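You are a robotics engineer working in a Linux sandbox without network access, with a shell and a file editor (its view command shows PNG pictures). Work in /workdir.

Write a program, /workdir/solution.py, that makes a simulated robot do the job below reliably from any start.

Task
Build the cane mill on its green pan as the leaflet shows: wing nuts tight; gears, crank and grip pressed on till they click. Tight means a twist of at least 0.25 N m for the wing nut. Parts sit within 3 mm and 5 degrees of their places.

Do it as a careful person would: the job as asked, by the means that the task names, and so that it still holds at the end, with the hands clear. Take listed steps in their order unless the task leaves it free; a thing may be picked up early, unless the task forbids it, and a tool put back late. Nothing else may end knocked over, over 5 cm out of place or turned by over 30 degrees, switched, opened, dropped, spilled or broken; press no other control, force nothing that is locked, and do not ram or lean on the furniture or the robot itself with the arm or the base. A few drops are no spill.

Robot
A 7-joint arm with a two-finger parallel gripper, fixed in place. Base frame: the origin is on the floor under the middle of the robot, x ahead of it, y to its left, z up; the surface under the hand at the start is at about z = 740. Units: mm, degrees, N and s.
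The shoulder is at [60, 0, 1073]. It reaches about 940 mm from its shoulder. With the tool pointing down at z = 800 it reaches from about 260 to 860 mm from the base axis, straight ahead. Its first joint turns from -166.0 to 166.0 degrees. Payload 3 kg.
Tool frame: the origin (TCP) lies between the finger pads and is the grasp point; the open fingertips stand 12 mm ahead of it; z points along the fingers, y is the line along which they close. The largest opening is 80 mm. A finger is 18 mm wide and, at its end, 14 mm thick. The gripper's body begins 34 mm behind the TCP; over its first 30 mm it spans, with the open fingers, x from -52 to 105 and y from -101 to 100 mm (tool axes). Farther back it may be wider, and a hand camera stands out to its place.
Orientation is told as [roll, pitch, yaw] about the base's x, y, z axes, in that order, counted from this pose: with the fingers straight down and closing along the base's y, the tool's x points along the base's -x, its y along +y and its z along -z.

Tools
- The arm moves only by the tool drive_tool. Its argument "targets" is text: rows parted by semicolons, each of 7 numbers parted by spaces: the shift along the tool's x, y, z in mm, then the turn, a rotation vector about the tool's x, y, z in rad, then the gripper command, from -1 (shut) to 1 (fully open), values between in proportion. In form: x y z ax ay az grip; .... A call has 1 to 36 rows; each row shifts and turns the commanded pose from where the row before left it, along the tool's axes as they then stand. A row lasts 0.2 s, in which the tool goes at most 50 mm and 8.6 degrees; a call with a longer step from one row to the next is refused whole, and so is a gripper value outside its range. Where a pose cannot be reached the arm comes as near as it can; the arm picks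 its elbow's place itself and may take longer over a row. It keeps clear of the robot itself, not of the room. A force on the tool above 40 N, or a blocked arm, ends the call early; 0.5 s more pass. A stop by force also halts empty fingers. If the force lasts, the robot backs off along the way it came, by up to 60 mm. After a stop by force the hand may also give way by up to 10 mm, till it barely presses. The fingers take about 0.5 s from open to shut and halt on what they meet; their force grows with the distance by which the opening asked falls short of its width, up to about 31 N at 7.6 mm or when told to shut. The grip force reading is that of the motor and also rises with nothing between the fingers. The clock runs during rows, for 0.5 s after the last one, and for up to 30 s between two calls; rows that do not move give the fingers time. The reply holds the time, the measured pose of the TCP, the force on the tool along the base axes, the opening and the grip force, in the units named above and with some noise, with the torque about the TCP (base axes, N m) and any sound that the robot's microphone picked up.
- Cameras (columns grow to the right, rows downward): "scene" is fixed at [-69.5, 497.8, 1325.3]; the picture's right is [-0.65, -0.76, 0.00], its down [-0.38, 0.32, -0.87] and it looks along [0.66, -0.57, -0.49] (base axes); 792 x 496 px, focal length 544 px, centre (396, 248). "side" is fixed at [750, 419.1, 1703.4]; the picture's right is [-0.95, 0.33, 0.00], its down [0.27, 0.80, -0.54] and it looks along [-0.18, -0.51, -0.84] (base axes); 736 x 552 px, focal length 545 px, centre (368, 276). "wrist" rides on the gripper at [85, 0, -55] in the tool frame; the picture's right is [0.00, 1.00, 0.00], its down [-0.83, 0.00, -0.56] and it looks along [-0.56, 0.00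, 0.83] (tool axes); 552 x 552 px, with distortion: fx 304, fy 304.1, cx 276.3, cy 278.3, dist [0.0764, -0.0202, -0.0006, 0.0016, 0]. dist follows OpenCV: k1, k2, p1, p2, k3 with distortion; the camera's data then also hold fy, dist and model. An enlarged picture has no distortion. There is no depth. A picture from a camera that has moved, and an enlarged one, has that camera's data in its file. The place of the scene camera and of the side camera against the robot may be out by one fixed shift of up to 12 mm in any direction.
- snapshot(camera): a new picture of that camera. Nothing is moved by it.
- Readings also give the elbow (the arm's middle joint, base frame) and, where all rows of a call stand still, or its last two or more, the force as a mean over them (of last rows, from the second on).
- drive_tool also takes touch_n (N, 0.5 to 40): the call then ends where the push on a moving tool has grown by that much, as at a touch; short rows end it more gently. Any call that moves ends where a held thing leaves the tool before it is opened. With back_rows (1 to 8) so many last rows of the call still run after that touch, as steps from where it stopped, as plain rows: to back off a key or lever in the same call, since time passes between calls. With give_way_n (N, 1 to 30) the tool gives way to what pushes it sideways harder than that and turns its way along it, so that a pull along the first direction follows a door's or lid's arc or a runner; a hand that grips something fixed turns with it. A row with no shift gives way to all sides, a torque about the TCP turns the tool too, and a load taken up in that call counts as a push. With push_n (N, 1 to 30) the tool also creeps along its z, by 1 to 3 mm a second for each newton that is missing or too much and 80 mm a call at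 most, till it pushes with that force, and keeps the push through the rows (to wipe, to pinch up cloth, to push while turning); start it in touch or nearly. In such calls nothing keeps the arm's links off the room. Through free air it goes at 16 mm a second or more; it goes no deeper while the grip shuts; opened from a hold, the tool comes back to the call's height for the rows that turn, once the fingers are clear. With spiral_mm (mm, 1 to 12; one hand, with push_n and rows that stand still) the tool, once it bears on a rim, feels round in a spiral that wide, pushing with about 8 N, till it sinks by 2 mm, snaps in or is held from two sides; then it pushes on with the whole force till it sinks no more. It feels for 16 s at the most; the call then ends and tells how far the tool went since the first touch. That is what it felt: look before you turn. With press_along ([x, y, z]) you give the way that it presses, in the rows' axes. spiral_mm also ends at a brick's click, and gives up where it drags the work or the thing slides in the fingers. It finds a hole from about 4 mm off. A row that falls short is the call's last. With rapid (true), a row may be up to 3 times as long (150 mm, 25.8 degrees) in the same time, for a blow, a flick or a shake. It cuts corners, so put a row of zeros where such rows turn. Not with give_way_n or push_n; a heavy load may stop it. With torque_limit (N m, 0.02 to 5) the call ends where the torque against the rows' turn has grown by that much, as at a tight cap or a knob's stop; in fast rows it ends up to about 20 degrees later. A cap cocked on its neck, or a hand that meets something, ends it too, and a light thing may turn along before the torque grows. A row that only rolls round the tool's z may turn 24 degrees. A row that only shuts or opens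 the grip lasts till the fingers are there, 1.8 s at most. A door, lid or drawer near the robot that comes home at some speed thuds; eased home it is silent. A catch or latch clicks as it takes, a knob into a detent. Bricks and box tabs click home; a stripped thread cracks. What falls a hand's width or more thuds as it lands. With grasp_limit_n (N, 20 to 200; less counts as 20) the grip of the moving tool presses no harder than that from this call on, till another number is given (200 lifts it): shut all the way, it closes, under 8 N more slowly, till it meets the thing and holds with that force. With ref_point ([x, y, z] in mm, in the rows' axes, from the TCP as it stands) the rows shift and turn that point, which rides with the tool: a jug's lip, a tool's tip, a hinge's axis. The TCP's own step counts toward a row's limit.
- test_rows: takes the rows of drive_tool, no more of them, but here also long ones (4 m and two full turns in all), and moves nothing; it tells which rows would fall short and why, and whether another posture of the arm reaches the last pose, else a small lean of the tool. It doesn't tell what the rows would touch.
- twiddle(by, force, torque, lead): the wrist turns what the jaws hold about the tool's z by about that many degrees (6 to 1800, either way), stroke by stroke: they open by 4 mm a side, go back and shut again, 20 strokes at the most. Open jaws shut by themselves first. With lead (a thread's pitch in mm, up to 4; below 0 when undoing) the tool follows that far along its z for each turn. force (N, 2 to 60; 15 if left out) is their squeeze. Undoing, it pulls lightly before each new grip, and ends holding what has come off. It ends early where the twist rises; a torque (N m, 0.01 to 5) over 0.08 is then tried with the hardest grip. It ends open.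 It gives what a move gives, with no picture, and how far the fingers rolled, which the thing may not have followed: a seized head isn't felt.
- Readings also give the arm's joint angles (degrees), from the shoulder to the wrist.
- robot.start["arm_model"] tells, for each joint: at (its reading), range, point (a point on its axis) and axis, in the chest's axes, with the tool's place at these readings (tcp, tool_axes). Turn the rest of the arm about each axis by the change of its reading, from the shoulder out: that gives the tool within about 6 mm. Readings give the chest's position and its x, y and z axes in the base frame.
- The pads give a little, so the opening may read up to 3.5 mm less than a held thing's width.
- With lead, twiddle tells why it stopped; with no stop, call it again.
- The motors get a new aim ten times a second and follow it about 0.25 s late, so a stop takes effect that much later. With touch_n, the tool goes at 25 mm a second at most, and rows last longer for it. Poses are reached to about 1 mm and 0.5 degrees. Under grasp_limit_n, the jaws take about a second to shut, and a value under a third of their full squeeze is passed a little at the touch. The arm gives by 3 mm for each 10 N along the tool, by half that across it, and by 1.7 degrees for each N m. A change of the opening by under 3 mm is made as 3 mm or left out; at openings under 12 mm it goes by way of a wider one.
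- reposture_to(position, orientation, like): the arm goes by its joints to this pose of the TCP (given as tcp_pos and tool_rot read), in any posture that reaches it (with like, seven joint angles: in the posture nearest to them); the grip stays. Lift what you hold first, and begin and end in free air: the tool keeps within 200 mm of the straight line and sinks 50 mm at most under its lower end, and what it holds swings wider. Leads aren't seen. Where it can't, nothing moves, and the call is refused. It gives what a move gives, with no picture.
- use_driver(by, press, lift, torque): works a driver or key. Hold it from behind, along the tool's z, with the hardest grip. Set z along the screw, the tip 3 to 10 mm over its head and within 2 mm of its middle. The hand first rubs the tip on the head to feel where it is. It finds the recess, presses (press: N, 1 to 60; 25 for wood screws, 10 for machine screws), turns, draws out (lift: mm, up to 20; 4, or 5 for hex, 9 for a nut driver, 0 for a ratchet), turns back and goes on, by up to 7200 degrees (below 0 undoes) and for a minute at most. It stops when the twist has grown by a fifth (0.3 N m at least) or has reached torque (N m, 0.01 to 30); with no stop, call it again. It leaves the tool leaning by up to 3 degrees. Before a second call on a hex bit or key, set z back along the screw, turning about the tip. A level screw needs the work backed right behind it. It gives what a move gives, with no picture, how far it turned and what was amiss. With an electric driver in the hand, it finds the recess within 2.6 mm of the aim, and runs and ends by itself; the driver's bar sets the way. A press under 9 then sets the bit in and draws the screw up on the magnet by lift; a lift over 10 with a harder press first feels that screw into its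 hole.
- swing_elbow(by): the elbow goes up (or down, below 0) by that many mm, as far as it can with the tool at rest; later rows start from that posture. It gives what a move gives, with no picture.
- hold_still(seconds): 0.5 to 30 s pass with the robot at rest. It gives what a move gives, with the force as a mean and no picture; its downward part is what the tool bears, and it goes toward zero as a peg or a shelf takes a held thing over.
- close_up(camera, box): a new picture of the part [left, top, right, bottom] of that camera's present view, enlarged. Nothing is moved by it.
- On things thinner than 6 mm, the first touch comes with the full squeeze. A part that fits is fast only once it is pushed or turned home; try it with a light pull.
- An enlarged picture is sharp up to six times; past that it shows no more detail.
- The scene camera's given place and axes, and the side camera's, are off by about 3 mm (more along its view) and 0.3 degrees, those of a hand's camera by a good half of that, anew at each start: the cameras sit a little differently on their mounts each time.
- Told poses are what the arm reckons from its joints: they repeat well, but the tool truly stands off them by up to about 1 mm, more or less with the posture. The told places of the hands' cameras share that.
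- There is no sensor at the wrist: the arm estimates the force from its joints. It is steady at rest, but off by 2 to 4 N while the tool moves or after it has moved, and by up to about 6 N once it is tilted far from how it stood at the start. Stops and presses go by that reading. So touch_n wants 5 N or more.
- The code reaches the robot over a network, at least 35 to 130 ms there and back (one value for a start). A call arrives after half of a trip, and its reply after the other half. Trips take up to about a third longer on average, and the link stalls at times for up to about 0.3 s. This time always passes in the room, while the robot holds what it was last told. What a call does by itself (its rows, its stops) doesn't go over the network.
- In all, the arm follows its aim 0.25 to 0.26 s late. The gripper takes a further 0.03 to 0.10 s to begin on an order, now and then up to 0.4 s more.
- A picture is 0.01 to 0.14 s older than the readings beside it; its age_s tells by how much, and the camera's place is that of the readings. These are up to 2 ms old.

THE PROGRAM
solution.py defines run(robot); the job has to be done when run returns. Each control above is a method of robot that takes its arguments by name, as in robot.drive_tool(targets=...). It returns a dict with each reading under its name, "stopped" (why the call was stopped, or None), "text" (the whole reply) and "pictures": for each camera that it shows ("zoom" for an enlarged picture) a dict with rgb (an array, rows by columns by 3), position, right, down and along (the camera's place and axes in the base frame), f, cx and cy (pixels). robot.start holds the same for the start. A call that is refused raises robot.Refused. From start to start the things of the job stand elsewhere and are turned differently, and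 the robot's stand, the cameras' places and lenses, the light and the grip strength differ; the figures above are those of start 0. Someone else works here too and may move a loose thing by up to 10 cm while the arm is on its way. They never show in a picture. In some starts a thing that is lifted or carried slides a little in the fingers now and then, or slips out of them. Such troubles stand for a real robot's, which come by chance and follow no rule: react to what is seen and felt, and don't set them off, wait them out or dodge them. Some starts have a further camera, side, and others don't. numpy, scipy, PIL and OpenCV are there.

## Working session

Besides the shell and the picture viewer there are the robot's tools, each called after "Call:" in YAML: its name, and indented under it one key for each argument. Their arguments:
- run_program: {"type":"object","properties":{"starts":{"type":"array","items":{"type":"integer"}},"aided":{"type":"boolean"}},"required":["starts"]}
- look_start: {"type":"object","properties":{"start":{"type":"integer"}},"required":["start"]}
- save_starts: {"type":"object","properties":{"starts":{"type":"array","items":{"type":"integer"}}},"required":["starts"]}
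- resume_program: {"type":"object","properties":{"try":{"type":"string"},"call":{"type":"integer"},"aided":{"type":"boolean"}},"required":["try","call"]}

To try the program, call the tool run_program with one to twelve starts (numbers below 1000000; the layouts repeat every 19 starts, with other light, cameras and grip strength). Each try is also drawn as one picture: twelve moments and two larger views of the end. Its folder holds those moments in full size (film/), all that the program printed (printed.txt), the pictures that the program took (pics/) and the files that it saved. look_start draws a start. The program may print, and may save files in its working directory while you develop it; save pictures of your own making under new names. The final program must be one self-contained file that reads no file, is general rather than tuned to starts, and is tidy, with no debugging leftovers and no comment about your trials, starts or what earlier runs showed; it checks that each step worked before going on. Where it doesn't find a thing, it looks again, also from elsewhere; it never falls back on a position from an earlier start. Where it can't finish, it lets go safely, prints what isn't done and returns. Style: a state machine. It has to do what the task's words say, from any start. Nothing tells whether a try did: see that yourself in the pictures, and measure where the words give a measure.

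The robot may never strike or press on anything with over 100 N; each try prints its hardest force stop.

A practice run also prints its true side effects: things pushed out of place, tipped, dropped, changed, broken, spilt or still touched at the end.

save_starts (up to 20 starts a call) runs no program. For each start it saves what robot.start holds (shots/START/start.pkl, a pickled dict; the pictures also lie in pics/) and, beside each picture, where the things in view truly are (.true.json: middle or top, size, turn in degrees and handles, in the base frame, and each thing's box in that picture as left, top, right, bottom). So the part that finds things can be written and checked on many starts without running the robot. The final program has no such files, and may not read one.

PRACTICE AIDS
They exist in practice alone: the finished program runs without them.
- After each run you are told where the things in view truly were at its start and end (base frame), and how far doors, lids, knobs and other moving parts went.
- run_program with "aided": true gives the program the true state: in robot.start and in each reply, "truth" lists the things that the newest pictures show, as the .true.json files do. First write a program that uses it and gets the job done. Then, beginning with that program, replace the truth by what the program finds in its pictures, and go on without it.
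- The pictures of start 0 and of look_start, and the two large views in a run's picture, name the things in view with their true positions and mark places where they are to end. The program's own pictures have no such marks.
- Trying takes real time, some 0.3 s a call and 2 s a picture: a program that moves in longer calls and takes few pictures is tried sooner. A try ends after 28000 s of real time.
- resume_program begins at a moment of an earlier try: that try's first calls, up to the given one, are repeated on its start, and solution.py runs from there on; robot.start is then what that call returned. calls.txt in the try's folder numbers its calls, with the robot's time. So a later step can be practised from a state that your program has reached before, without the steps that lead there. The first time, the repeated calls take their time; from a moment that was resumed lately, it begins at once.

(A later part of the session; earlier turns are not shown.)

View /workdir/runs/059_start223/film.png

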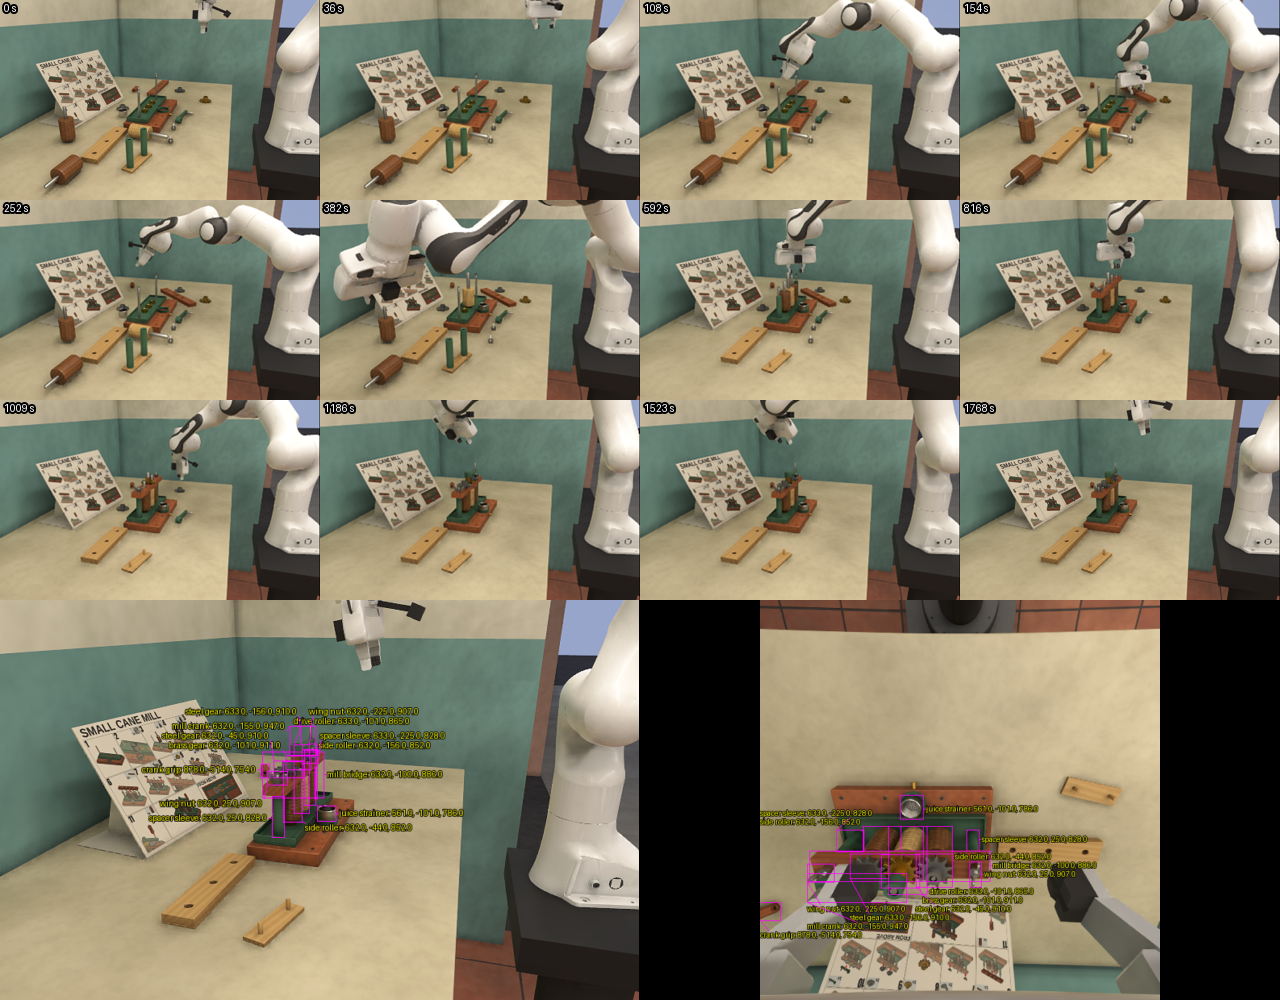

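View /workdir/runs/059_start230/film.png

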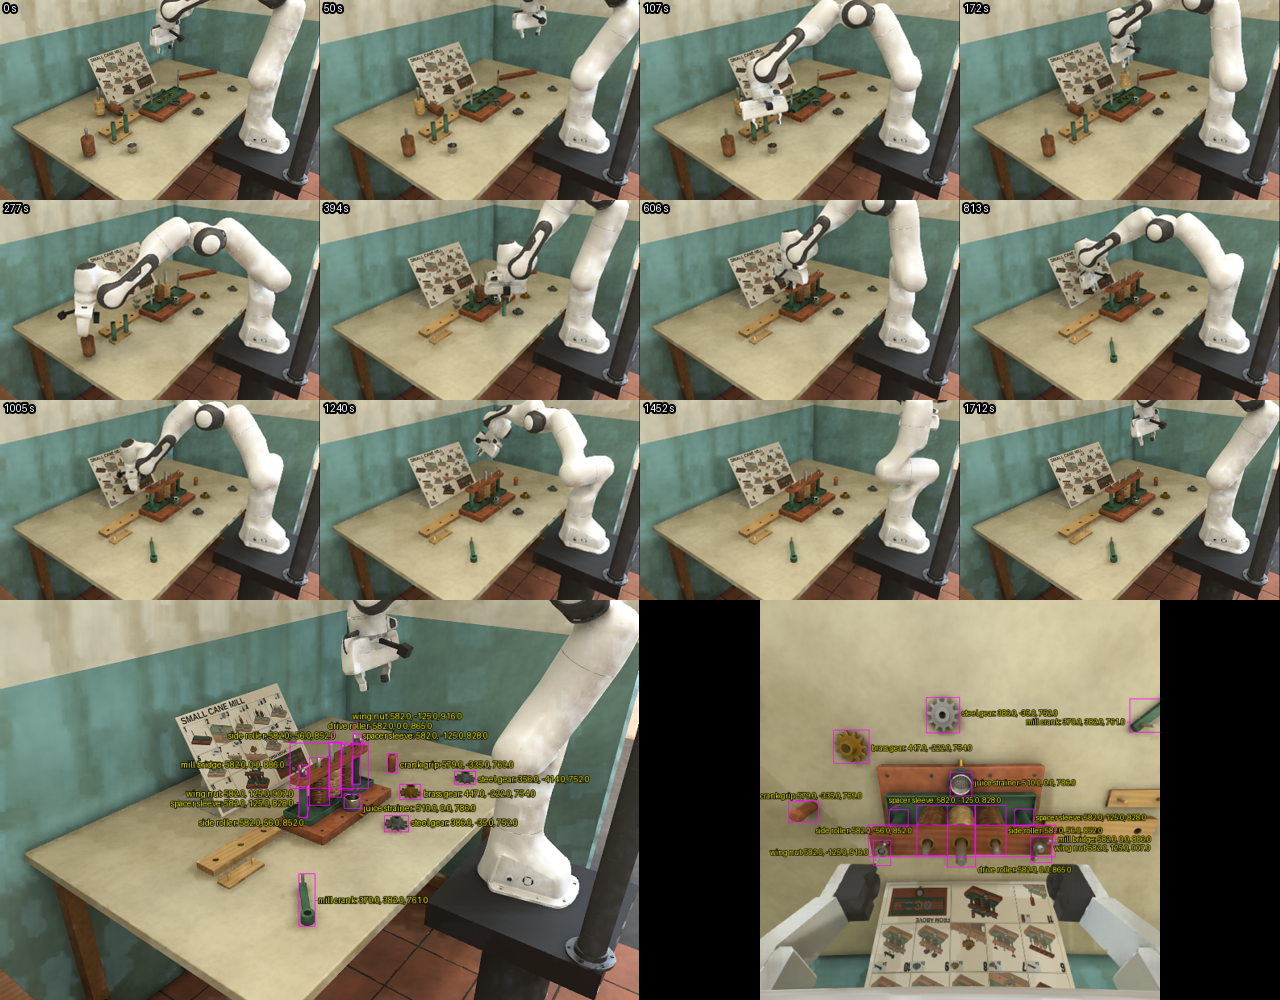

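```bash
cd /workdir && cat src/70_eyes.py
```

```text
# ---------------------------------------------------------------- looking

FOUND = 0.45
CLEARLY = 0.62
SURELY = 0.8
AS_SEEN = (20, 20, 1, 1, 1, 20)
ON_ANY_LEVEL = (1e3, 1e3, 5, 0.3, 0.3, 1e3)
IN_MILL = (4, 4, 3, 2, 2, 6)
ON_THREAD = (2, 2, 3, 1, 1, 20)
IN_FINGERS = (4, 1, 4, 0.8, 6, 4)
SIX_WAYS = np.vstack([np.eye(3), -np.eye(3)])


def better(found, other):
    """Of two fits, each a pose and its agreement, the other one only if it is clearly better."""
    return other if other[1] > found[1] + 0.04 else found


class Eyes:
    """Finds things with the hand's camera and keeps the scene up to date."""

    def __init__(self, arm, scene, planner):
        self.arm, self.scene, self.planner = arm, scene, planner
        self.tint, self.doubts = None, []

    def sighting(self, picture, skip=None):
        if not self.scene.of(BASE):
            self.tint = commonest_tint(picture)
        return Sighting(picture, self.tint, self.scene.in_the_way(picture, skip))

    def fit(self, shape, T, pictures, slack, reaches, skip=None, **more):
        return fit(shape, T, pictures, slack, reaches, lambda p: self.scene.in_the_way(p, skip), **more)

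    def view(self, targets, distance, **wishes):
        """Takes the camera to where it sees the targets; tells whether it got there."""
        place = self.planner.viewpoint(np.reshape(targets, (-1, 3)), distance, **wishes)
        return place is not None and self.planner.travel(*place)

    def station(self, azimuth, radius, height, pitch):
        """Takes the camera high over the table, looking away from the robot; tells whether it got there."""
        eye = carry(turn(Z, azimuth), (radius, 0, self.scene.floor + height))
        tool = tool_pose((0, 0, 0), azimuth, pitch)
        tool = pose(at=eye - (tool @ self.arm.mount)[:3, 3]) @ tool
        postures, strain = self.arm.kinematics.solve(tool)
        return np.isfinite(strain[0]) and self.planner.travel(tool, postures[0])

    def scan(self, kinds=KINDS, sure=0.58):
        """Looks at all that is in view: forgets loose things that have left, and adds those that are missing."""
        scene, picture = self.scene, self.arm.photo()
        for thing in [t for t in scene.things if not t.fitted and t is not scene.held]:
            if self.has_left(thing, picture):
                log("  left", thing.kind.name, thing.middle)
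                scene.forget(thing)
        sighting = self.sighting(picture)
        outline = sighting.table_outline()
        if outline is None:
            return
        fixed = [np.argwhere(picture.silhouette(t.shape, t.pose))[:, None, ::-1] for t in scene.things if t.fitted]
        within = np.zeros(picture.rgb.shape[:2], np.uint8)
        within = cv2.fillConvexPoly(within, cv2.convexHull(np.vstack([outline] + fixed).astype(np.int32)), 1) > 0
        corners = picture.ground(outline[:, 0], scene.floor)[:, :2]
        scene.extend_table(corners[np.linalg.norm(corners, axis=1) < 1300])
        for colour in (GREEN, RED, PALE, BRASS, GREY):
            tried = np.zeros_like(within)
            while wanted := [kind for kind in scene.missing() if kind.colour == colour and kind in kinds]:
                patches = sighting.patches(colour, within & ~tried)
                if not patches:
                    break
                spot = picture.ground(patches[0].mean(0), scene.floor + 40)
                near = np.linalg.norm(spot[:2]) < 1100 and scene.on_table(spot) > 20
                thing = near and self.recognise(sighting, patches[0], wanted, sure)
                if thing:
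                    scene.things.append(thing)
                    sighting.cover(thing.shape, thing.pose)
                else:
                    tried[patches[0][:, 1], patches[0][:, 0]] = True
                    self.doubts += [(colour, picture.ground(patches[0].mean(0), scene.floor + 15))] * int(near)

    def settle_doubts(self):
        """Looks from nearby at the patches that were not recognised, as long as things of their colour are missing."""
        doubts, seen = self.doubts, []
        for colour, spot in sorted(doubts, key=lambda doubt: np.linalg.norm(doubt[1][:2])):
            if self.scene.unexplained(colour, spot) and all(np.linalg.norm(spot - other) > 50 for other in seen):
                seen.append(spot)
                log("  doubt", colour, spot)
                self.doubts = []
                if self.view(spot, 260 + max(k.shape.radius for k in self.scene.missing() if k.colour == colour)):
                    self.scan(sure=FOUND)
                for still in [p for c, p in self.doubts if c == colour and np.linalg.norm(p - spot) < 70][:1]:
                    self.puzzle_out(colour, still)
        self.doubts = []

    def stray(self, picture, colour, skip=None):
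        return Stray(picture, self.tint, self.scene.in_the_way(picture, skip), self.scene.floor, colour)

    def puzzle_out(self, colour, spot):
        """Finds, from several sides, a missing part of the colour that leans or lies on something near the spot."""
        scene, strays, looks = self.scene, [], []
        kinds = [kind for kind in scene.missing() if kind.colour == colour and kind.pinches]
        if not kinds or not scene.unexplained(colour, spot):
            return
        around = SIX_WAYS * (max(kind.shape.radius for kind in kinds) + 30)
        while len(strays) < 3 and len(looks) < len(strays) + 2 and self.view(spot + around / 8, 280, unlike=looks):
            stray = self.stray(self.arm.photo(spot + around), colour)
            looks.append(stray.picture.camera[:3, 2])
            if stray.pick(spot):
                strays.append(stray)
                spot = meeting_point(strays) if len(strays) > 1 else stray.spot(stray.patch)
        if len(strays) < 2:
            return
        pictures = [stray.picture for stray in strays]
        T, edges, kind = max(((*self.fit_freely(kind.shape, likely_poses(kind, strays, 120), pictures), kind)
                              for kind in kinds), key=lambda found: found[1])
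        log("  puzzled", kind.name, edges, carry(T, kind.shape.middle), angle(T[:3, 2], Z), len(strays), spot)
        if edges > FOUND + 0.05:
            scene.things.append(Thing(kind, T))

    def fit_freely(self, shape, guesses, pictures, skip=None):
        """The best fit, of any lean and at any height above the table, that the guesses lead to."""
        fits = [(T, 0.0) for T in guesses]
        for keep, reaches in ((24, (max(5, shape.radius / 8),)), (8, (4, 2.5)), (1, (2.5, 1.5, 1.2))):
            fits = [self.fit(shape, T, pictures, FREE, reaches, skip) for T, _ in fits]
            lowest = self.scene.floor - 2 * reaches[-1]
            fits = [(T, edges * (carry(T, shape.corners)[:, 2].min() > lowest)) for T, edges in fits]
            fits = sorted(fits, key=lambda found: -found[1])[:keep]
        return fits[0]

    def scrutinise(self, thing):
        """Fits a loose thing from three sides, as it may lean or lie otherwise than it seemed; tells if it fits."""
        kind, pictures = thing.kind, []
        while len(pictures) < 3 and self.view(thing.marks, 190 + thing.shape.radius, skip=thing,
                                              unlike=[picture.camera[:3, 2] for picture in pictures]):
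            pictures.append(self.arm.photo(np.vstack([thing.corners + 20 * way for way in SIX_WAYS])))
        if len(pictures) < 2:
            return False
        leans = [turn(axis, lean) for axis in (X, Y, unit(X + Y), unit(X - Y)) for lean in (-24, -12, 12, 24)]
        guesses = [raised(about(thing.middle, lean) @ thing.pose, up) for lean in leans + [UP] for up in (0, 8, 18)]
        best = self.fit(thing.shape, thing.pose, pictures, AS_SEEN, (5, 2.5, 1.2), thing)
        log("  scrutinising", kind.name, best[1])
        best = better(best, self.fit_freely(thing.shape, guesses, pictures, thing))
        log("  leaning", best[1], gap(best[0], thing.pose))
        if best[1] < CLEARLY + 0.08:
            strays = [self.stray(picture, kind.colour, thing) for picture in pictures]
            strays = [stray for stray in strays if stray.pick(thing.middle)]
            foot = shift(*thing.middle[:2], self.scene.floor)
            guesses = [foot @ turn(Z, yaw) @ rest for rest in kind.rests for yaw in kind.yaws(rest)]
            guesses += likely_poses(kind, strays, 120) if len(strays) > 1 else []
            best = better(best, self.fit_freely(thing.shape, guesses, pictures, thing))
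        log("  scrutinised", kind.name, best[1], gap(best[0], thing.pose))
        if best[1] > FOUND:
            thing.pose = best[0]
        return best[1] > FOUND

    def rummage(self, spot, kinds):
        """Looks from three sides for missing parts that lie on or against known things around the spot."""
        scene, looks, seen = self.scene, [], []
        while len(looks) < 3 and set(kinds) & set(scene.missing()) and self.view(spot, 400, unlike=looks):
            picture = self.arm.photo(spot + 200 * np.array([X, Y, -X, -Y]))
            looks.append(picture.camera[:3, 2])
            for colour in {kind.colour for kind in scene.missing() if kind in kinds}:
                stray = self.stray(picture, colour)
                spots = [p for p in map(stray.spot, stray.found)
                         if scene.on_table(p) > 20 and np.linalg.norm(p - spot) < 260]
                for near in spots[:3]:
                    if all(np.linalg.norm(near - other) > 30 for other in seen):
                        seen.append(near)
                        log("  stray", colour, near)
                        self.puzzle_out(colour, near)

    def has_left(self, thing, picture):
        """Whether the picture shows bare table where the thing was."""
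        if not picture.shows(picture.project(thing.middle), 30):
            return False
        sighting = self.sighting(picture, thing)
        inside = picture.silhouette(thing.shape, thing.pose, thing.kind.colour) > 0
        seen = inside & ~sighting.covered
        if seen.sum() < max(60, 0.5 * inside.sum()):
            return False
        if np.mean(sighting.labels[seen] == TABLE) < (0.6 if thing.kind.colour == GREY else 0.3):
            return False
        return self.fit(thing.shape, thing.pose, [picture], ON_TABLE, (5, 2.5), thing)[1] < 0.35

    def recognise(self, sighting, patch, kinds, sure):
        """The thing, of one of the kinds, that a patch of colour belongs to."""
        scene, picture = self.scene, sighting.picture
        guesses = [(kind, T) for kind in kinds for T in sighting.guesses(kind, patch, scene.floor)]
        if not guesses or not picture.shows(patch, 2).all():
            return None
        close = self.arm.photo(np.vstack([carry(T, kind.shape.corners) for kind, T in guesses]))
        detail = self.sighting(close)

        def judge(kind, T, reach):
            slack = ON_ANY_LEVEL if kind is SLEEVE else ON_TABLE
            T, edges = self.fit(kind.shape, T, [close], slack, (reach, reach / 2 + 0.5, 1.7))
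            return edges + 0.5 * detail.match(kind, T) - 0.08 * (T[2, 2] < -0.5), edges, kind, T

        def best(found):
            return max(found, key=lambda f: f[0])

        def turned(kind, T, yaw):
            return about(carry(T, kind.shape.solids[0].corners.mean(0)), turn(Z, yaw)) @ T

        found = [judge(kind, T, max(5.0, kind.shape.radius / 12)) for kind, T in guesses]
        _, _, kind, T = best(found)
        for yaws in ((0, 8, -8), (180,)):
            others = [judge(kind, turned(kind, T, yaw), 4) for yaw in yaws]
            found += others + [judge(kind, near, 2.5) for near in nudged(best(others)[3], 3)]
        if 0.6 < best(found)[0] and best(found)[1] < CLEARLY + 0.08:
            found += [judge(kind, near, 3) for kind, T in guesses if kind is best(found)[2]
                      for yaw in (-3.5, 0, 3.5) for near in nudged(turned(kind, T, yaw), 3)]
        merit, edges, kind, T = best(found)
        shown = detail.share(kind.shape.solids[0], T)
        log("  recognise", kind.name, merit, edges, carry(T, kind.shape.middle).round(), shown)
        sure = 0.3 if kind is BASE else sure
        whole = shown > ((0.75 if edges > SURELY else 0.9) if kind.shape.radius > 100 else 0.4 if edges > 0.7 else 0.7)
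        if edges < sure - 0.05 or merit < sure + 0.35 or not whole:
            return None
        thing = Thing(kind, T)
        thing.picture = close
        return thing

    def search(self, kinds):
        """Looks around the spots where things were lost, and then over the whole table, for the missing kinds."""
        scene, ahead = self.scene, heading(self.scene.mill[:, 1])

        def missing():
            return [kind for kind in scene.missing() if kind in kinds]

        while scene.lost:
            kind, spot = scene.lost.pop()
            if kind in scene.missing() and self.view(spot, 420):
                self.scan()
                self.settle_doubts()
                if scene.near_mill(spot):
                    self.rummage(spot, [kind])
        for azimuths, radius, pitch in (((0, -44, 44, -22, 22), 380, 12), ((-70, 70, -35, 35, 0), 420, 30)):
            for azimuth in azimuths:
                if missing() and self.station(ahead + azimuth, radius, 470, pitch):
                    self.scan()
            self.settle_doubts()
        for holder in scene.of(BOARD) + scene.of(RACK) + scene.of(BASE):
            self.rummage(holder.middle, kinds)

    def find_base(self):
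        """Seeks the mill's base and sets it by its bushings, studs and screws; tells whether it was found."""
        self.scan([BASE])
        for base in self.scene.of(BASE):
            guesses = [base.pose @ shift(x, y, 0) for x in range(-18, 19, 6) for y in (-6, 0, 6)]
            base.pose, edges = max((self.fit(BASE_EDGES, T, [base.picture], ON_ANY_LEVEL, (4, 2), base)
                                    for T in guesses), key=lambda f: f[1])
            log("  base", edges, base.pose[:3, 3])
            if edges < FOUND - 0.05:
                self.scene.things.remove(base)
        return bool(self.scene.of(BASE))

    def find_leaflet(self, ahead):
        """Seeks the leaflet, which faces the robot, by its drawings; tells whether it was found."""
        shape, picture = LEAFLET.shape, self.arm.photo()
        sighting = self.sighting(picture)
        ink = np.isin(sighting.labels, (RED, PALE, GREEN, BRASS)) & ~sighting.covered
        ink = cv2.GaussianBlur(ink.astype(np.float32), (0, 0), 1.5)
        drawings, points = Shape(shape.solids[2:]), shape.solids[0].skin(12)
        away = drawings.distance(points)
        inked, blank = points[away < 2][::4], points[away > 9][::18]
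        points = np.vstack([inked, blank])
        weights = np.r_[np.full(len(inked), 1 / len(inked)), np.full(len(blank), -1.5 / len(blank))]
        feet = [(x, y, self.scene.floor) for x in range(600, 1200, 8) for y in range(-448, 449, 8)]
        feet = carry(turn(Z, ahead), feet)
        facings = [turn(Z, ahead - 90 + yaw) for yaw in range(-36, 37, 4)]
        scores = np.array([cv2.remap(ink, picture.project(feet[:, None] + carry(facing, points)).astype(np.float32),
                                     None, cv2.INTER_NEAREST) @ weights for facing in facings])
        found = []
        for _ in range(5):
            spot = feet[scores.max(0).argmax()]
            near = np.linalg.norm(feet - spot, axis=1) < 50
            for i in np.argsort(-scores[:, near].max(1))[:4]:
                T = pose(at=feet[near][scores[i, near].argmax()]) @ facings[i]
                found.append(self.fit(shape, T, [picture], ON_TABLE, (10, 5, 3)))
            scores[:, near] = -1
        T, edges = max(found, key=lambda f: f[1])
        log("  leaflet", edges, T[:3, 3], heading(T[:, 0]), np.round([f[1] for f in found], 2).max(), np.median([f[1] for f in found]))
        if edges > 0.25:
            self.scene.things.append(Thing(LEAFLET, T))
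            self.scene.things[-1].picture = picture
            self.scene.extend_table(self.scene.things[-1].corners)
        return edges > 0.25

    def calibrate(self):
        """Views the base from several sides to learn how the camera sits on the hand; tells how well that fits."""
        base, pictures = self.scene.of(BASE)[0], []
        targets = carry(base.pose, [(x, y, 50) for x in (-70, 70) for y in (-70, 20)])
        frame = carry(base.pose, [(x, y, z) for x in (-150, 150) for y, z in ((-95, 30), (20, 150))])
        for distance, toward in ((230, (0, 0.3, -1)), (260, (0.7, 0, -1)), (420, (0, 0.1, -1)),
                                 (260, (-0.7, 0, -1)), (250, (0, 0.9, -1))):
            if self.view(targets, distance, toward=base.pose[:3, :3] @ toward, skip=base):
                pictures.append(self.arm.photo(frame))
        if len(pictures) < 3:
            return 0.0
        T, correction = base.pose, self.arm.correction
        prior = 1 / np.array([1e3, 1e3, 1e3, 0.002, 0.002, 1e3, 2, 2, 3, 0.005, 0.005, 0.005]) ** 2
        for reach in (5, 3, 2, 1.5, 1.5):
            traces = [Trace(p, BASE_EDGES, T, reach, self.scene.in_the_way(p, base), 800) for p in pictures]
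            for width in reach * np.array([0.6, 0.4, 0.3]):
                H = np.diag(prior)
                g = prior * np.r_[0, 0, 0, np.cross(Z, T[:3, 2]), unscrew(correction)]
                for trace in traces:
                    error, weight = trace.misfit(T, width)
                    push, points, camera = trace.gradient(T), carry(T, trace.points), trace.picture.camera
                    J = np.hstack([push, np.cross(points - T[:3, 3], push), -push @ camera[:3, :3],
                                   -np.cross(points - camera[:3, 3], push) @ camera[:3, :3]])
                    weight = weight * 60 / (len(weight) + 60)
                    H, g = H + J.T @ (J * weight[:, None]), g + J.T @ (error * weight)
                step = -np.linalg.solve(H, g)
                T, correction = about(T[:3, 3], screw(step[:6])) @ T, correction @ screw(step[6:])
                for picture in pictures:
                    picture.camera = picture.told @ correction
        base.pose, self.arm.correction = pose(turn(Z, heading(T[:, 0]))[:3, :3], T[:3, 3]), correction
        self.relevel(T[2, 3])
        return agreement(traces, T)

    def relevel(self, floor):
        """Fits the things again in the pictures they were found in, now that camera and table are better known."""
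        rise, self.scene.floor = floor - self.scene.floor, floor
        for thing in self.scene.things:
            if thing.picture and thing.kind is not BASE:
                picture = thing.picture
                pixel = picture.project(thing.middle)
                picture.camera = picture.told @ self.arm.correction
                T = pose(at=picture.ground(pixel, thing.middle[2] + rise) - thing.middle) @ thing.pose
                thing.pose = self.fit(thing.shape, T, [picture], ON_TABLE, (3, 1.5), thing)[0]

    def best_fit(self, thing, guesses, picture, slack, reaches, **more):
        """The best fit of the thing from the guesses, tried in order until one fits clearly."""
        best = thing.pose, 0.0
        for guess in guesses:
            T, edges = self.fit(thing.shape, guess, [picture], slack, reaches, thing, **more)
            if edges > best[1] + 0.02:
                best = T, edges
            if best[1] > CLEARLY:
                break
        return best

    def fit_lengthwise(self, thing, T, edges, picture):
        """A better fit, if there is one, along a long thing that lies flat, since its long edges fit anywhere."""
        shape = thing.shape
        length, along = shape.size.max(), T[:3, shape.size.argmax()]
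        if length < 1.9 * np.median(shape.size) or abs(along[2]) > 0.5:
            return T, edges

        def merit(found):
            return found[1] - 0.08 * (found[0][2, 2] < -0.5)

        ways_up = [T] + [T @ about(shape.middle, turn(X, 180))] * bool(thing.kind is BRIDGE and T[2, 2] < -0.5)
        span = min(110, 0.6 * length) // 6 * 6
        rough = [self.fit(shape, pose(at=s * along) @ way, [picture], AS_SEEN, (3.5,), thing)
                 for way in ways_up for s in np.arange(-span, span + 1, 6)]
        best = max((self.fit(shape, guess, [picture], AS_SEEN, (2.5, 1.2), thing)
                    for guess, _ in sorted(rough, key=merit)[-4:]), key=merit)
        return best if merit(best) > merit((T, edges)) + 0.04 else (T, edges)

    def confirm(self, thing, slack=AS_SEEN):
        """Fits the thing anew from where the camera is; tells whether it is about where it was thought to be."""
        picture = self.arm.photo(np.vstack([thing.corners + offset for offset in (8, -8)]))
        known = thing.pose
        afloat = thing.corners[:, 2].min() - self.scene.support(thing.middle)
        if thing.kind is SLEEVE and abs(known[2, 2]) > 0.995 and afloat < 20:
            known = raised(known, -afloat)
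        guesses = [known] + [known @ turn(Z, spin) for spin in (11, -11) if thing.kind.fold == TEETH]
        guesses += nudged(known, 8) + nudged(known, 16) if slack is AS_SEEN else [raised(known, 4), raised(known, 9)]
        T, edges = self.best_fit(thing, guesses, picture, slack, (5, 2.5, 1.2))
        if edges < CLEARLY:
            guesses = [T] + nudged(known, 3, range(0, 360, 45)) + nudged(T, 3) + nudged(T, 5.5)
            T, edges = self.best_fit(thing, guesses, picture, slack, (2.5, 1.2))
        if slack is AS_SEEN and edges > 0.3 and (edges < SURELY or T[2, 2] < -0.5):
            T, edges = self.fit_lengthwise(thing, T, edges, picture)
        log("  confirm", thing.kind.name, edges, 0, carry(T, thing.shape.middle) - thing.middle, gap(T, thing.pose)[1])
        if edges > FOUND:
            thing.pose = self.right_way_round(T, picture) if thing.kind is STRAINER else T
            thing.clear = edges > CLEARLY + 0.05
        return edges > FOUND

    @staticmethod
    def right_way_round(T, picture):
        """The strainer's pose, turned over if the end in view shows holes where it should not, or lacks them."""
        middle = STRAINER.shape.middle
        facing = unit(picture.eye - carry(T, middle)) @ T[:3, 2]
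        disc = np.mgrid[-12:12:48j, -12:12:48j, 0:1].T[0] + 2 * middle * (facing > 0)
        pixels = picture.project(carry(T, disc)).astype(np.float32)
        if abs(facing) < 0.8 or not picture.shows(pixels).all():
            return T
        light = np.log(cv2.remap(picture.tones[..., 0], pixels, None, cv2.INTER_LINEAR) + 10)
        holes = np.std(light - cv2.GaussianBlur(light, (0, 0), 4)) > 0.05
        log("  holes", np.std(light - cv2.GaussianBlur(light, (0, 0), 4)), facing)
        return T if holes == (facing > 0) else T @ about(middle, turn(X, 180))

    def inspect(self, thing, slack=AS_SEEN):
        """Confirms the thing from a good viewpoint, or else from a second one."""
        looks = []
        for _ in range(2):
            if self.view(thing.marks, 170 + thing.shape.radius, unlike=looks, skip=thing):
                if self.confirm(thing, slack):
                    return True
                looks.append((self.arm.tool @ self.arm.mount)[:3, 2])
        return False

    def check_held(self):
        """Measures how the held thing sits in the fingers; tells how well its edges agree."""
        scene, tool = self.scene, self.arm.tool
        thing = scene.held
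        thing.pose = T = tool @ scene.in_hand
        picture = self.arm.photo(np.vstack([thing.corners, thing.corners - 10 * Z]))
        pads, closing = carry(tool, PAD_MIDDLE * Z), tool[:3, 1]
        across = unit(np.cross(closing, T[:3, 2] + 0.05 * tool[:3, 2]))
        axes = np.column_stack([across, closing, np.cross(across, closing)])

        def fitted(guess, reaches):
            return self.fit(thing.shape, guess, [picture], IN_FINGERS, reaches, thing, pivot=pads, axes=axes)

        def fitted_near(T, changes):
            rough = [fitted(pose(at=axes @ (x, 0, z)) @ about(pads, turn(closing, droop)) @ T @ turn(Z, spin), (2.5,))
                     for x, z, droop, spin in itertools.product(*changes)]
            return [fitted(guess, (2, 1.2)) for guess, _ in sorted(rough, key=lambda f: -f[1])[:6]]

        def shown(T):
            return len(Trace(picture, thing.shape, T, 1, scene.in_the_way(picture, thing)).index)

        def merit(found):
            T, edges = found
            slid = np.linalg.norm(carry(T @ inverse(thing.pose), pads) - pads)
            surprise = (gap(T, thing.pose)[1] + slid) / math.sqrt(thing.kind.weight)
            return edges * min(1, shown(T) / expected) - 0.0015 * surprise

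        expected = 0.6 * shown(T) + 1
        T, edges = fitted(T, (4, 2.5, 1.2))
        spins = (0, 11, -11) if thing.kind.fold == TEETH else (0,)
        for enough, *changes in ((0.8, (-4, 0, 4), (-5, 0, 5), range(-18, 19, 6), spins),
                                 (0.66, (-8, 0, 8), range(-24, 25, 8), range(-100, 101, 10), (0,)),
                                 (0.8, (-2, 0, 2), (-2, 0, 2), range(-6, 7, 3), (0,))):
            if edges < enough:
                found = max(fitted_near(T, changes), key=merit)
                T, edges = found if merit(found) > merit((T, edges)) + 0.02 else (T, edges)
        log("  held", edges, carry(T, thing.shape.middle) - thing.middle, unscrew(inverse(thing.pose) @ T)[3:] * 57.3)
        if edges > 0.35:
            thing.pose, scene.in_hand = T, inverse(tool) @ T
        return edges

    def held_as_before(self):
        """Whether the held thing has stayed about where it was in the fingers."""
        scene, before = self.scene, self.scene.in_hand
        self.check_held()
        moved = carry(scene.in_hand, scene.held.shape.box) - carry(before, scene.held.shape.box)
        log("  swung", np.linalg.norm(moved, axis=1).max())
        return np.linalg.norm(moved, axis=1).max() < TRAVEL_ROOM / 2
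```

```bash
cd /workdir && sed -n 252,365p src/60_planning.py; cat src/50_scene.py src/55_steps.py; cat /tmp/c.py; cat resume.sh; ls exp /tmp/*.py
```

```text
        thing = self.scene.held
        holds = inverse(self.scene.in_hand)[None], np.array([self.arm.opening])
        if in_mill:
            cost, places, postures = self.settle_in_mill(thing, step, *holds, {})
        else:
            cost, places, postures = self.settle_on_table(thing, step, self.free_spots(thing), *holds, {})
            step.stage = self.staging_effort(thing, step, *holds).argmin() if np.isfinite(cost[0]) else None
        return (places[0], postures[0]) if np.isfinite(cost[0]) else None

    # ---- getting a thing out of a tight or distant spot

    def within_reach(self, thing, T):
        """Whether the thing could be taken squarely if it lay at T."""
        kept, thing.pose = thing.pose, T
        move = self.best_move(thing, np.zeros(len(thing.kind.grasps[0])), lambda *holds: 0, ())
        thing.pose = kept
        return move is not None

    def shut_in(self, steps):
        """The loose parts that could not be taken at their turn, when the steps before them are done."""
        scene, kept, found = self.scene, self.scene.things, {}
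        scene.things = list(kept)
        for step, following in zip(steps, steps[1:] + [None]):
            if following is None or following.kind is not step.kind:
                loose = scene.loose(step.kind)
                found.update({thing: step for thing in loose if not self.within_reach(thing, thing.pose)})
                scene.things = [thing for thing in scene.things if thing not in loose]
            scene.things.append(Thing(step.kind, scene.mill @ step.seat))
            scene.things[-1].fitted = True
        scene.things = kept
        return found

    def rough_takes(self, thing, avoid):
        """Moves whose fingers straddle the thing, ever more askew; those that catch only its edge come last."""
        grasps, widths, reluctance = thing.kind.rough_grasps
        pads = thing.pose @ grasps @ shift(0, 0, PAD_MIDDLE)
        level = (np.abs(pads[:, 2, 1]) < 0.2) & (tilts(pads) < 70)
        pads, widths, own, shallow = pads[level], widths[level], carry(thing.pose, thing.shape.skin(2.5)), []

        def seen_from(tools):
            return (own @ tools[:, :3, :3] - tools[:, None, :3, 3] @ tools[:, :3, :3]).transpose(2, 0, 1)

        for yaw, roll in SKEWS:
            askew = pads @ turn(X, roll)
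            askew[:, :3, :3] = turn(Z, yaw)[:3, :3] @ askew[:, :3, :3]
            tools = askew @ shift(0, 0, -PAD_MIDDLE)
            x, y, z = seen_from(tools)
            spans = 2 * np.where((np.abs(x) < 10) & (z < 12), np.abs(y), 0).max(1)
            tools[:, 2, 3] += np.maximum(0, self.scene.floor + 1.5 - hand_height(tools, spans + 8)[1])
            x, y, z = seen_from(tools)
            bite = 12 - np.max([np.where((np.abs(x) < 8) & (side * y > 0.4 * widths[:, None]), z, 12).min(1)
                                for side in (1, -1)], 0)
            i = np.flatnonzero((spans < OPEN - 7) & (bite > 4.5) & (hand_clearance(tools, spans + 8, 0, own, 4)[0] > 2))
            cost, postures = self.rate(tools[i], spans[i], thing, TAKING)
            takes = inverse(thing.pose) @ tools[i]
            cost += reluctance[level][i] / TUG + tilts(tools[i]) / 45 + 5 * (bite[i] < FIRM_BITE)
            cost += np.where(self.shunned(takes, avoid) > 1, np.inf, 0)
            for k in np.argsort(cost)[:min(3, np.isfinite(cost).sum())]:
                slew = inverse(thing.pose) @ askew[i[k]] @ inverse(pads[i[k]]) @ thing.pose
                move = Move(cost[k], takes[k], postures[k], spans[i[k]], widths[i[k]], slew)
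                if bite[i[k]] < FIRM_BITE:
                    shallow.append(move)
                else:
                    yield move
        yield from shallow

    def dragging(self, thing, move, headings):
        """The move with a drag, toward one of the headings, after which the thing can be taken squarely."""
        rays = np.array([[pose(at=carry(turn(Z, a), r * X)) for r in range(0, 140, 15)] for a in headings])
        shifts, tool, slewed = rays.reshape(-1, 4, 4), thing.pose @ move.grasp, thing.pose @ move.slew
        postures, strain = self.kinematics.follow(shifts @ tool, np.tile(move.posture, (len(shifts), 1)))
        body, fingers = self.room(shifts @ tool, postures, np.full(len(shifts), move.span), 8, thing)
        free = np.isfinite(strain) & (body > 3) & (fingers > 0.7) & self.no_tighter(thing, shifts @ slewed)
        ends = rays[:, 2::2][np.minimum.accumulate(free.reshape(rays.shape[:2]), 1)[:, 3::2]]
        if len(ends):
            lying = raised(thing.kind.settled(slewed), self.scene.floor)
            cost = self.spot_cost(thing, thing.middle + ends[:, :3, 3])[0]
            for end in ends[np.argsort(cost)[:min(8, np.sum(cost < 100))]]:
                if self.within_reach(thing, end @ lying):
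                    return move._replace(drag=end)
        return None

    def no_tighter(self, thing, poses):
        """Whether the thing has room at each pose, or at least as much as where it lies."""
        return self.thing_room(thing, poses) > min(4, self.thing_room(thing, thing.pose[None])[0] - 1)

    def rescue(self, thing, avoid):
        """A rough move that drags the thing to where it can be taken squarely, or else lifts it.

        A long thing that the closing fingers would swing round is rather drawn along loosely between them.
        """
        corners = thing.shape.corners
        for move in self.rough_takes(thing, avoid):
            tool, slewed = thing.pose @ move.grasp, thing.pose @ move.slew
            across = heading((thing.pose @ inverse(move.slew) @ move.grasp)[:, 1])
            swings = np.linalg.norm(carry(move.slew, corners) - corners, axis=1).max() > 40
            found = swings and self.dragging(thing, move._replace(slew=np.eye(4), loose=True),
                                             [across + a + b for a in (0, 180) for b in range(-40, 41, 20)])
            found = found or self.dragging(thing, move, range(0, 360, 20))
            if found:
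                return found
            if self.no_tighter(thing, slewed[None])[0] and self.twist(thing.kind, slewed, tool[None])[0] < 70:
                return move
        return None

    def rolls(self, thing):
        """For a round thing on its side, a shift that rolls it toward more room, with the tool poses on its top."""
        across = np.cross(thing.pose[:3, 2], Z)
        if not thing.kind.fold and np.linalg.norm(across) > 0.99:
            rolls = np.array([pose(at=side * ROLL * across) for side in (1, -1)])
            roll = rolls[self.thing_room(thing, rolls @ thing.pose).argmax()]
            top = np.r_[carry(thing.pose, thing.kind.centre)[:2], thing.corners[:, 2].max() - 2] - roll[:3, 3] / 8
            if self.lies_free(thing, [roll @ thing.pose])[0]:
                lowest = np.sign(LEANS[:, 2, :3].round(6)) * (-6.5, -14, 0) + (0, 0, 12)


# ---------------------------------------------------------------- what stands where

class Thing:
    def __init__(self, kind, T):
        self.kind, self.shape, self.pose = kind, kind.shape, T
        self.fitted = kind in (BASE, LEAFLET)
        self.picture, self.clear = None, False

    @property
    def middle(self):
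        return carry(self.pose, self.shape.middle)

    @property
    def corners(self):
        return carry(self.pose, self.shape.corners)

    @property
    def marks(self):
        """A few points spread over the thing."""
        skin = self.shape.skin(max(4, self.shape.radius // 5))
        return carry(self.pose, skin[::len(skin) // 40 + 1])


class Scene:
    """The things found so far, the one in the hand, the table, and the spots where things were lost from sight."""

    def __init__(self):
        self.clear()

    def clear(self):
        self.things, self.held, self.in_hand, self.lost = [], None, None, []
        self.floor, self.table = TABLE_Z, np.zeros((0, 1, 2), np.float32)

    def of(self, kind):
        return [t for t in self.things if t.kind is kind]

    def loose(self, kind):
        return [t for t in self.of(kind) if not t.fitted]

    def missing(self):
        return [kind for kind in KINDS if len(self.of(kind)) < kind.count]

    def unexplained(self, colour, spot):
        """Whether a thing of the colour is missing, and no known thing is at the spot."""
        alike = [t for t in self.things if t.kind.colour == colour and not t.fitted]
        return (any(kind.colour == colour for kind in self.missing())
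                and all(t.shape.distance(carry(inverse(t.pose), spot[None]))[0] > 8 for t in alike))

    def near_mill(self, point):
        return BASE.shape.distance(carry(inverse(self.mill), np.r_[point[:2], self.floor + 20][None]))[0] < 60

    def forget(self, thing):
        self.things.remove(thing)
        self.lost.append((thing.kind, np.r_[thing.middle[:2], self.floor + 20]))

    @property
    def mill(self):
        return self.of(BASE)[0].pose

    def support(self, point):
        """Height of the table, or of the peg board, under the point."""
        on_board = any(board.shape.solids[0].distance(carry(inverse(board.pose), point) * (1, 1, 0) + Z) < 0
                       for board in self.of(BOARD))
        return self.floor + BOARD_HEIGHT * on_board

    def cloud(self, skip, fine=True):
        """Points on everything but the skipped thing and the one in the hand."""
        spacing = {True: 4, False: 12}[fine]
        skins = [carry(t.pose, t.shape.skin(max(spacing, t.shape.radius // 25)))
                 for t in self.things if t is not skip and t is not self.held]
        points = np.vstack(skins + [np.zeros((0, 3))])
        return points[points[:, 2] > self.floor + 3]

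    def in_the_way(self, picture, skip=None):
        """The shapes that may hide something in the picture."""
        shapes = [(t.shape, t.pose) for t in self.things if t is not skip
                  and (t.middle - picture.eye) @ picture.camera[:3, 2] > 0]
        return shapes + [(hand_shape(round(picture.opening)), picture.tool)]

    def extend_table(self, points):
        self.table = cv2.convexHull(np.vstack([self.table, points[:, None, :2].astype(np.float32)]))

    def on_table(self, point):
        """How far inside the table's edge the point is."""
        return cv2.pointPolygonTest(self.table, (float(point[0]), float(point[1])), True)


# ---------------------------------------------------------------- the leaflet's steps

class Step:
    """One part and its place in the mill.

    entry is the height above the seat at which the part first meets what takes it, stop the height to which
    it slides freely, and drop the height at which it is let go. fussiness tells how much a leaning hand matters.
    A part that is pressed on has a shoulder (the opening and the height at which the fingertips bear on it),
    and goes on a shaft (the step that brought the shaft, and the shaft's tip in that part's frame).
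    stages are the ways of laying the part down to take it anew; letdowns lists those after which it toppled.
    """

    def __init__(self, kind, at, entry, stop=0.0, drop=0.0, aside=0.0, fussiness=1.0, shoulder=None, shaft=None):
        self.kind, self.seat, self.entry, self.stop, self.drop = kind, shift(*at), entry, stop, drop
        self.aside, self.fussiness, self.shoulder, self.shaft = aside, fussiness, shoulder, shaft
        self.rests = kind.rests[1:] if kind in (DRIVE_ROLLER, SIDE_ROLLER) else kind.rests[:3 - (kind.fold == TEETH)]
        self.spins = np.array(ALL_ROUND if kind is NUT or not kind.fold else
                              [turn(Z, 360 * k / kind.fold) for k in range(kind.fold)])
        self.tries = self.detours = self.searches = 0
        self.thing = self.stages = self.stage = None
        self.letdowns = []


def leaflet_steps():
    sides = (-1, 1)
    pressed = functools.partial(Step, stop=2.5, fussiness=3)
    drive = Step(DRIVE_ROLLER, (0, 0, 42.5), 12)
    rollers = [Step(SIDE_ROLLER, (side * BUSHING_X, 0, 42.5), 12, aside=side * 8) for side in sides]
    crank = pressed(CRANK, (0, 0, 185.8), 22, shoulder=(18, 22), shaft=(drive, (0, 0, 165)))
    return [Step(STRAINER, (0, RING_Y, 30), 12), drive, *rollers,
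            *[Step(SLEEVE, (side * STUD_X, 0, 40), 136, drop=10) for side in sides],
            Step(BRIDGE, (0, 0, 136), 72, fussiness=2),
            *[Step(NUT, (side * STUD_X, 0, 155.7), 20, stop=8.5) for side in sides],
            pressed(BRASS_GEAR, (0, 0, 157.2), 50, shoulder=(31, 10), shaft=(drive, (0, 0, 165))),
            *[pressed(STEEL_GEAR, (side * BUSHING_X, 0, 157.2), 25, shoulder=(31, 10), shaft=(roller, (0, 0, 140)))
              for side, roller in zip(sides, rollers)],
            crank, pressed(GRIP, (PIN_X, 0, 197.6), 30, shoulder=(0, 58), shaft=(crank, (PIN_X, 0, 42)))]
import sys; sys.path.insert(0,'/workdir')
from dev import *
NAMES={'side roller':SIDE_ROLLER,'drive roller':DRIVE_ROLLER,'spacer sleeve':SLEEVE,'mill bridge':BRIDGE,'juice strainer':STRAINER,'wing nut':NUT,'brass gear':BRASS_GEAR,'steel gear':STEEL_GEAR,'mill crank':CRANK,'crank grip':GRIP,'peg board':BOARD,'roller rack':RACK}
def data(n): return pickle.load(open(f'runs/00{8 if n<10 else 9}_start{n}/out.pkl','rb'))
STARTS=[n for n in range(19) if n!=5]
def truthfit(t,p):
    k=NAMES[t['name']]; c=t['centre']; lying=t['tilt']>45
    rests=[k.rests[0]] if not lying else (k.rests[1:3] if k is CRANK else [k.rests[1]])
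    yaws=[t['yaw']] if not lying else [t['yaw']+a for a in (0,90,180,270)]
    if not lying and k.fold==11: yaws=[t['yaw']+a for a in (0,8,16,24)]
    z=748 if k is SLEEVE else 740
    if lying and k is not CRANK: yaws=range(0,360,20)
    return max((fit(k.shape,shift(c[0],c[1],z)@turn(Z,y)@R,[p],ON_TABLE,(5,3,1.5)) for R in rests for y in yaws),key=lambda a:a[1])
def chroma(rgb):
    f=cv2.GaussianBlur(rgb.astype(np.float32),(0,0),1.2)+4
    l=np.log(f); return np.dstack([l[...,0]-l[...,1],l[...,2]-l[...,1],l[...,1]])
if __name__=='__main__':
  res={}; S={}
  for n in STARTS:
    truth,out=data(n)
    w=[o for o in out if o[0]=='wide'][2]; c=chroma(w[1]['rgb']); tint=np.median(c[70:230,100:450].reshape(-1,3),0)
    line=[]
    for tag,z,tool,t in out:
        if tag!='zoom': continue
        p=Picture(z); T,sc=truthfit(t,p); k=NAMES[t['name']]; res[n,t['name'],tuple(t['centre'])]=(T,sc)
        line.append('%s %.2f'%(k.name[:8],sc))
        if sc<.55: continue
        c=chroma(p.rgb)-tint
        m=cv2.erode(p.silhouette(k.shape,T,k.colour),np.ones((7,7),np.uint8))>0
        S.setdefault(k.name,[]).append(c[m][::37])
        m2=cv2.dilate(p.silhouette(k.shape,T),np.ones((61,61),np.uint8))-cv2.dilate(p.silhouette(k.shape,T),np.ones((11,11),np.uint8))>0
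        S.setdefault('table',[]).append(c[m2][::301])
    print(n,tint,min(line,key=lambda s:s[-4:]),np.round(np.mean([float(s[-4:]) for s in line]),2))
  pickle.dump((res,S),open('tmp/col.pkl','wb'))
  ims=[]
  for name,v in S.items():
    v=np.vstack(v); H,_,_=np.histogram2d(v[:,1],v[:,0],bins=(150,150),range=((-2,1),(-1.5,1.5)))
    im=cv2.applyColorMap((255*(H/H.max())**.35).astype(np.uint8),cv2.COLORMAP_INFERNO); im=cv2.resize(im,(450,450),interpolation=cv2.INTER_NEAREST)
    for g in np.arange(-2,1.6,.5):
        cv2.line(im,(int((g+1.5)*150),0),(int((g+1.5)*150),450),(90,90,90) if g else (0,200,0),1); cv2.line(im,(0,int((g+2)*150)),(450,int((g+2)*150)),(90,90,90) if g else (0,200,0),1)
    cv2.putText(im,name,(5,20),0,.7,(255,255,255),2); ims.append(im)
    print(name,np.percentile(v,[10,50,90],axis=0).T.round(2).tolist())
  mont(ims,5,380)
#!/bin/bash
# usage: resume.sh states/file.pkl [extra.py]: builds a solution that goes on from that state
cd /workdir
python3 - "$1" > /tmp/resume_tail.py <<'P'
import sys,base64,zlib
print("\n\n_STATE=%r\ndef run(robot):\n    import zlib,base64\n    b,s=restore(Counted(robot),_pickle.loads(zlib.decompress(base64.b64decode(_STATE))))\n    (globals().get('experiment') or Build.run)(b,s)"%base64.b64encode(zlib.compress(open(sys.argv[1],'rb').read())))
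P
./build.sh exp/devlog.py $2 /tmp/resume_tail.py
/tmp/a.py
/tmp/a1.py
/tmp/a2.py
/tmp/a3.py
/tmp/a4.py
/tmp/a5.py
/tmp/a6.py
/tmp/a7.py
/tmp/a8.py
/tmp/b.py
/tmp/b1.py
/tmp/b2.py
/tmp/b3.py
/tmp/b4.py
/tmp/b5.py
/tmp/c.py
/tmp/c2.py
/tmp/c3.py
/tmp/c4.py
/tmp/cmp.py
/tmp/d1.py
/tmp/d2.py
/tmp/d3.py
/tmp/d4.py
/tmp/d5.py
/tmp/e1.py
/tmp/e2.py
/tmp/e3.py
/tmp/e4.py
/tmp/e5.py
/tmp/e6.py
/tmp/ed.py
/tmp/h.py
/tmp/h2.py
/tmp/h3.py
/tmp/hull.py
/tmp/k1.py
/tmp/k2.py
/tmp/l.py
/tmp/l1.py
/tmp/lab.py
/tmp/lf.py
/tmp/lf2.py
/tmp/lodge.py
/tmp/lx.py
/tmp/m1.py
/tmp/m2.py
/tmp/mk.py
/tmp/n1.py
/tmp/o1.py
/tmp/o2.py
/tmp/o3.py
/tmp/pf.py
/tmp/plan.py
/tmp/plan2.py
/tmp/r.py
/tmp/r1.py
/tmp/r2.py
/tmp/r3.py
/tmp/r4.py
/tmp/r5.py
/tmp/resume_tail.py
/tmp/s.py
/tmp/s1.py
/tmp/s2.py
/tmp/sc.py
/tmp/t.py
/tmp/t1.py
/tmp/t2.py
/tmp/t3.py
/tmp/v.py

exp:
anew.py
devlog.py
e1.py
e2.py
e3.py
full.py
lodge.py
survey.py
x1.py
```

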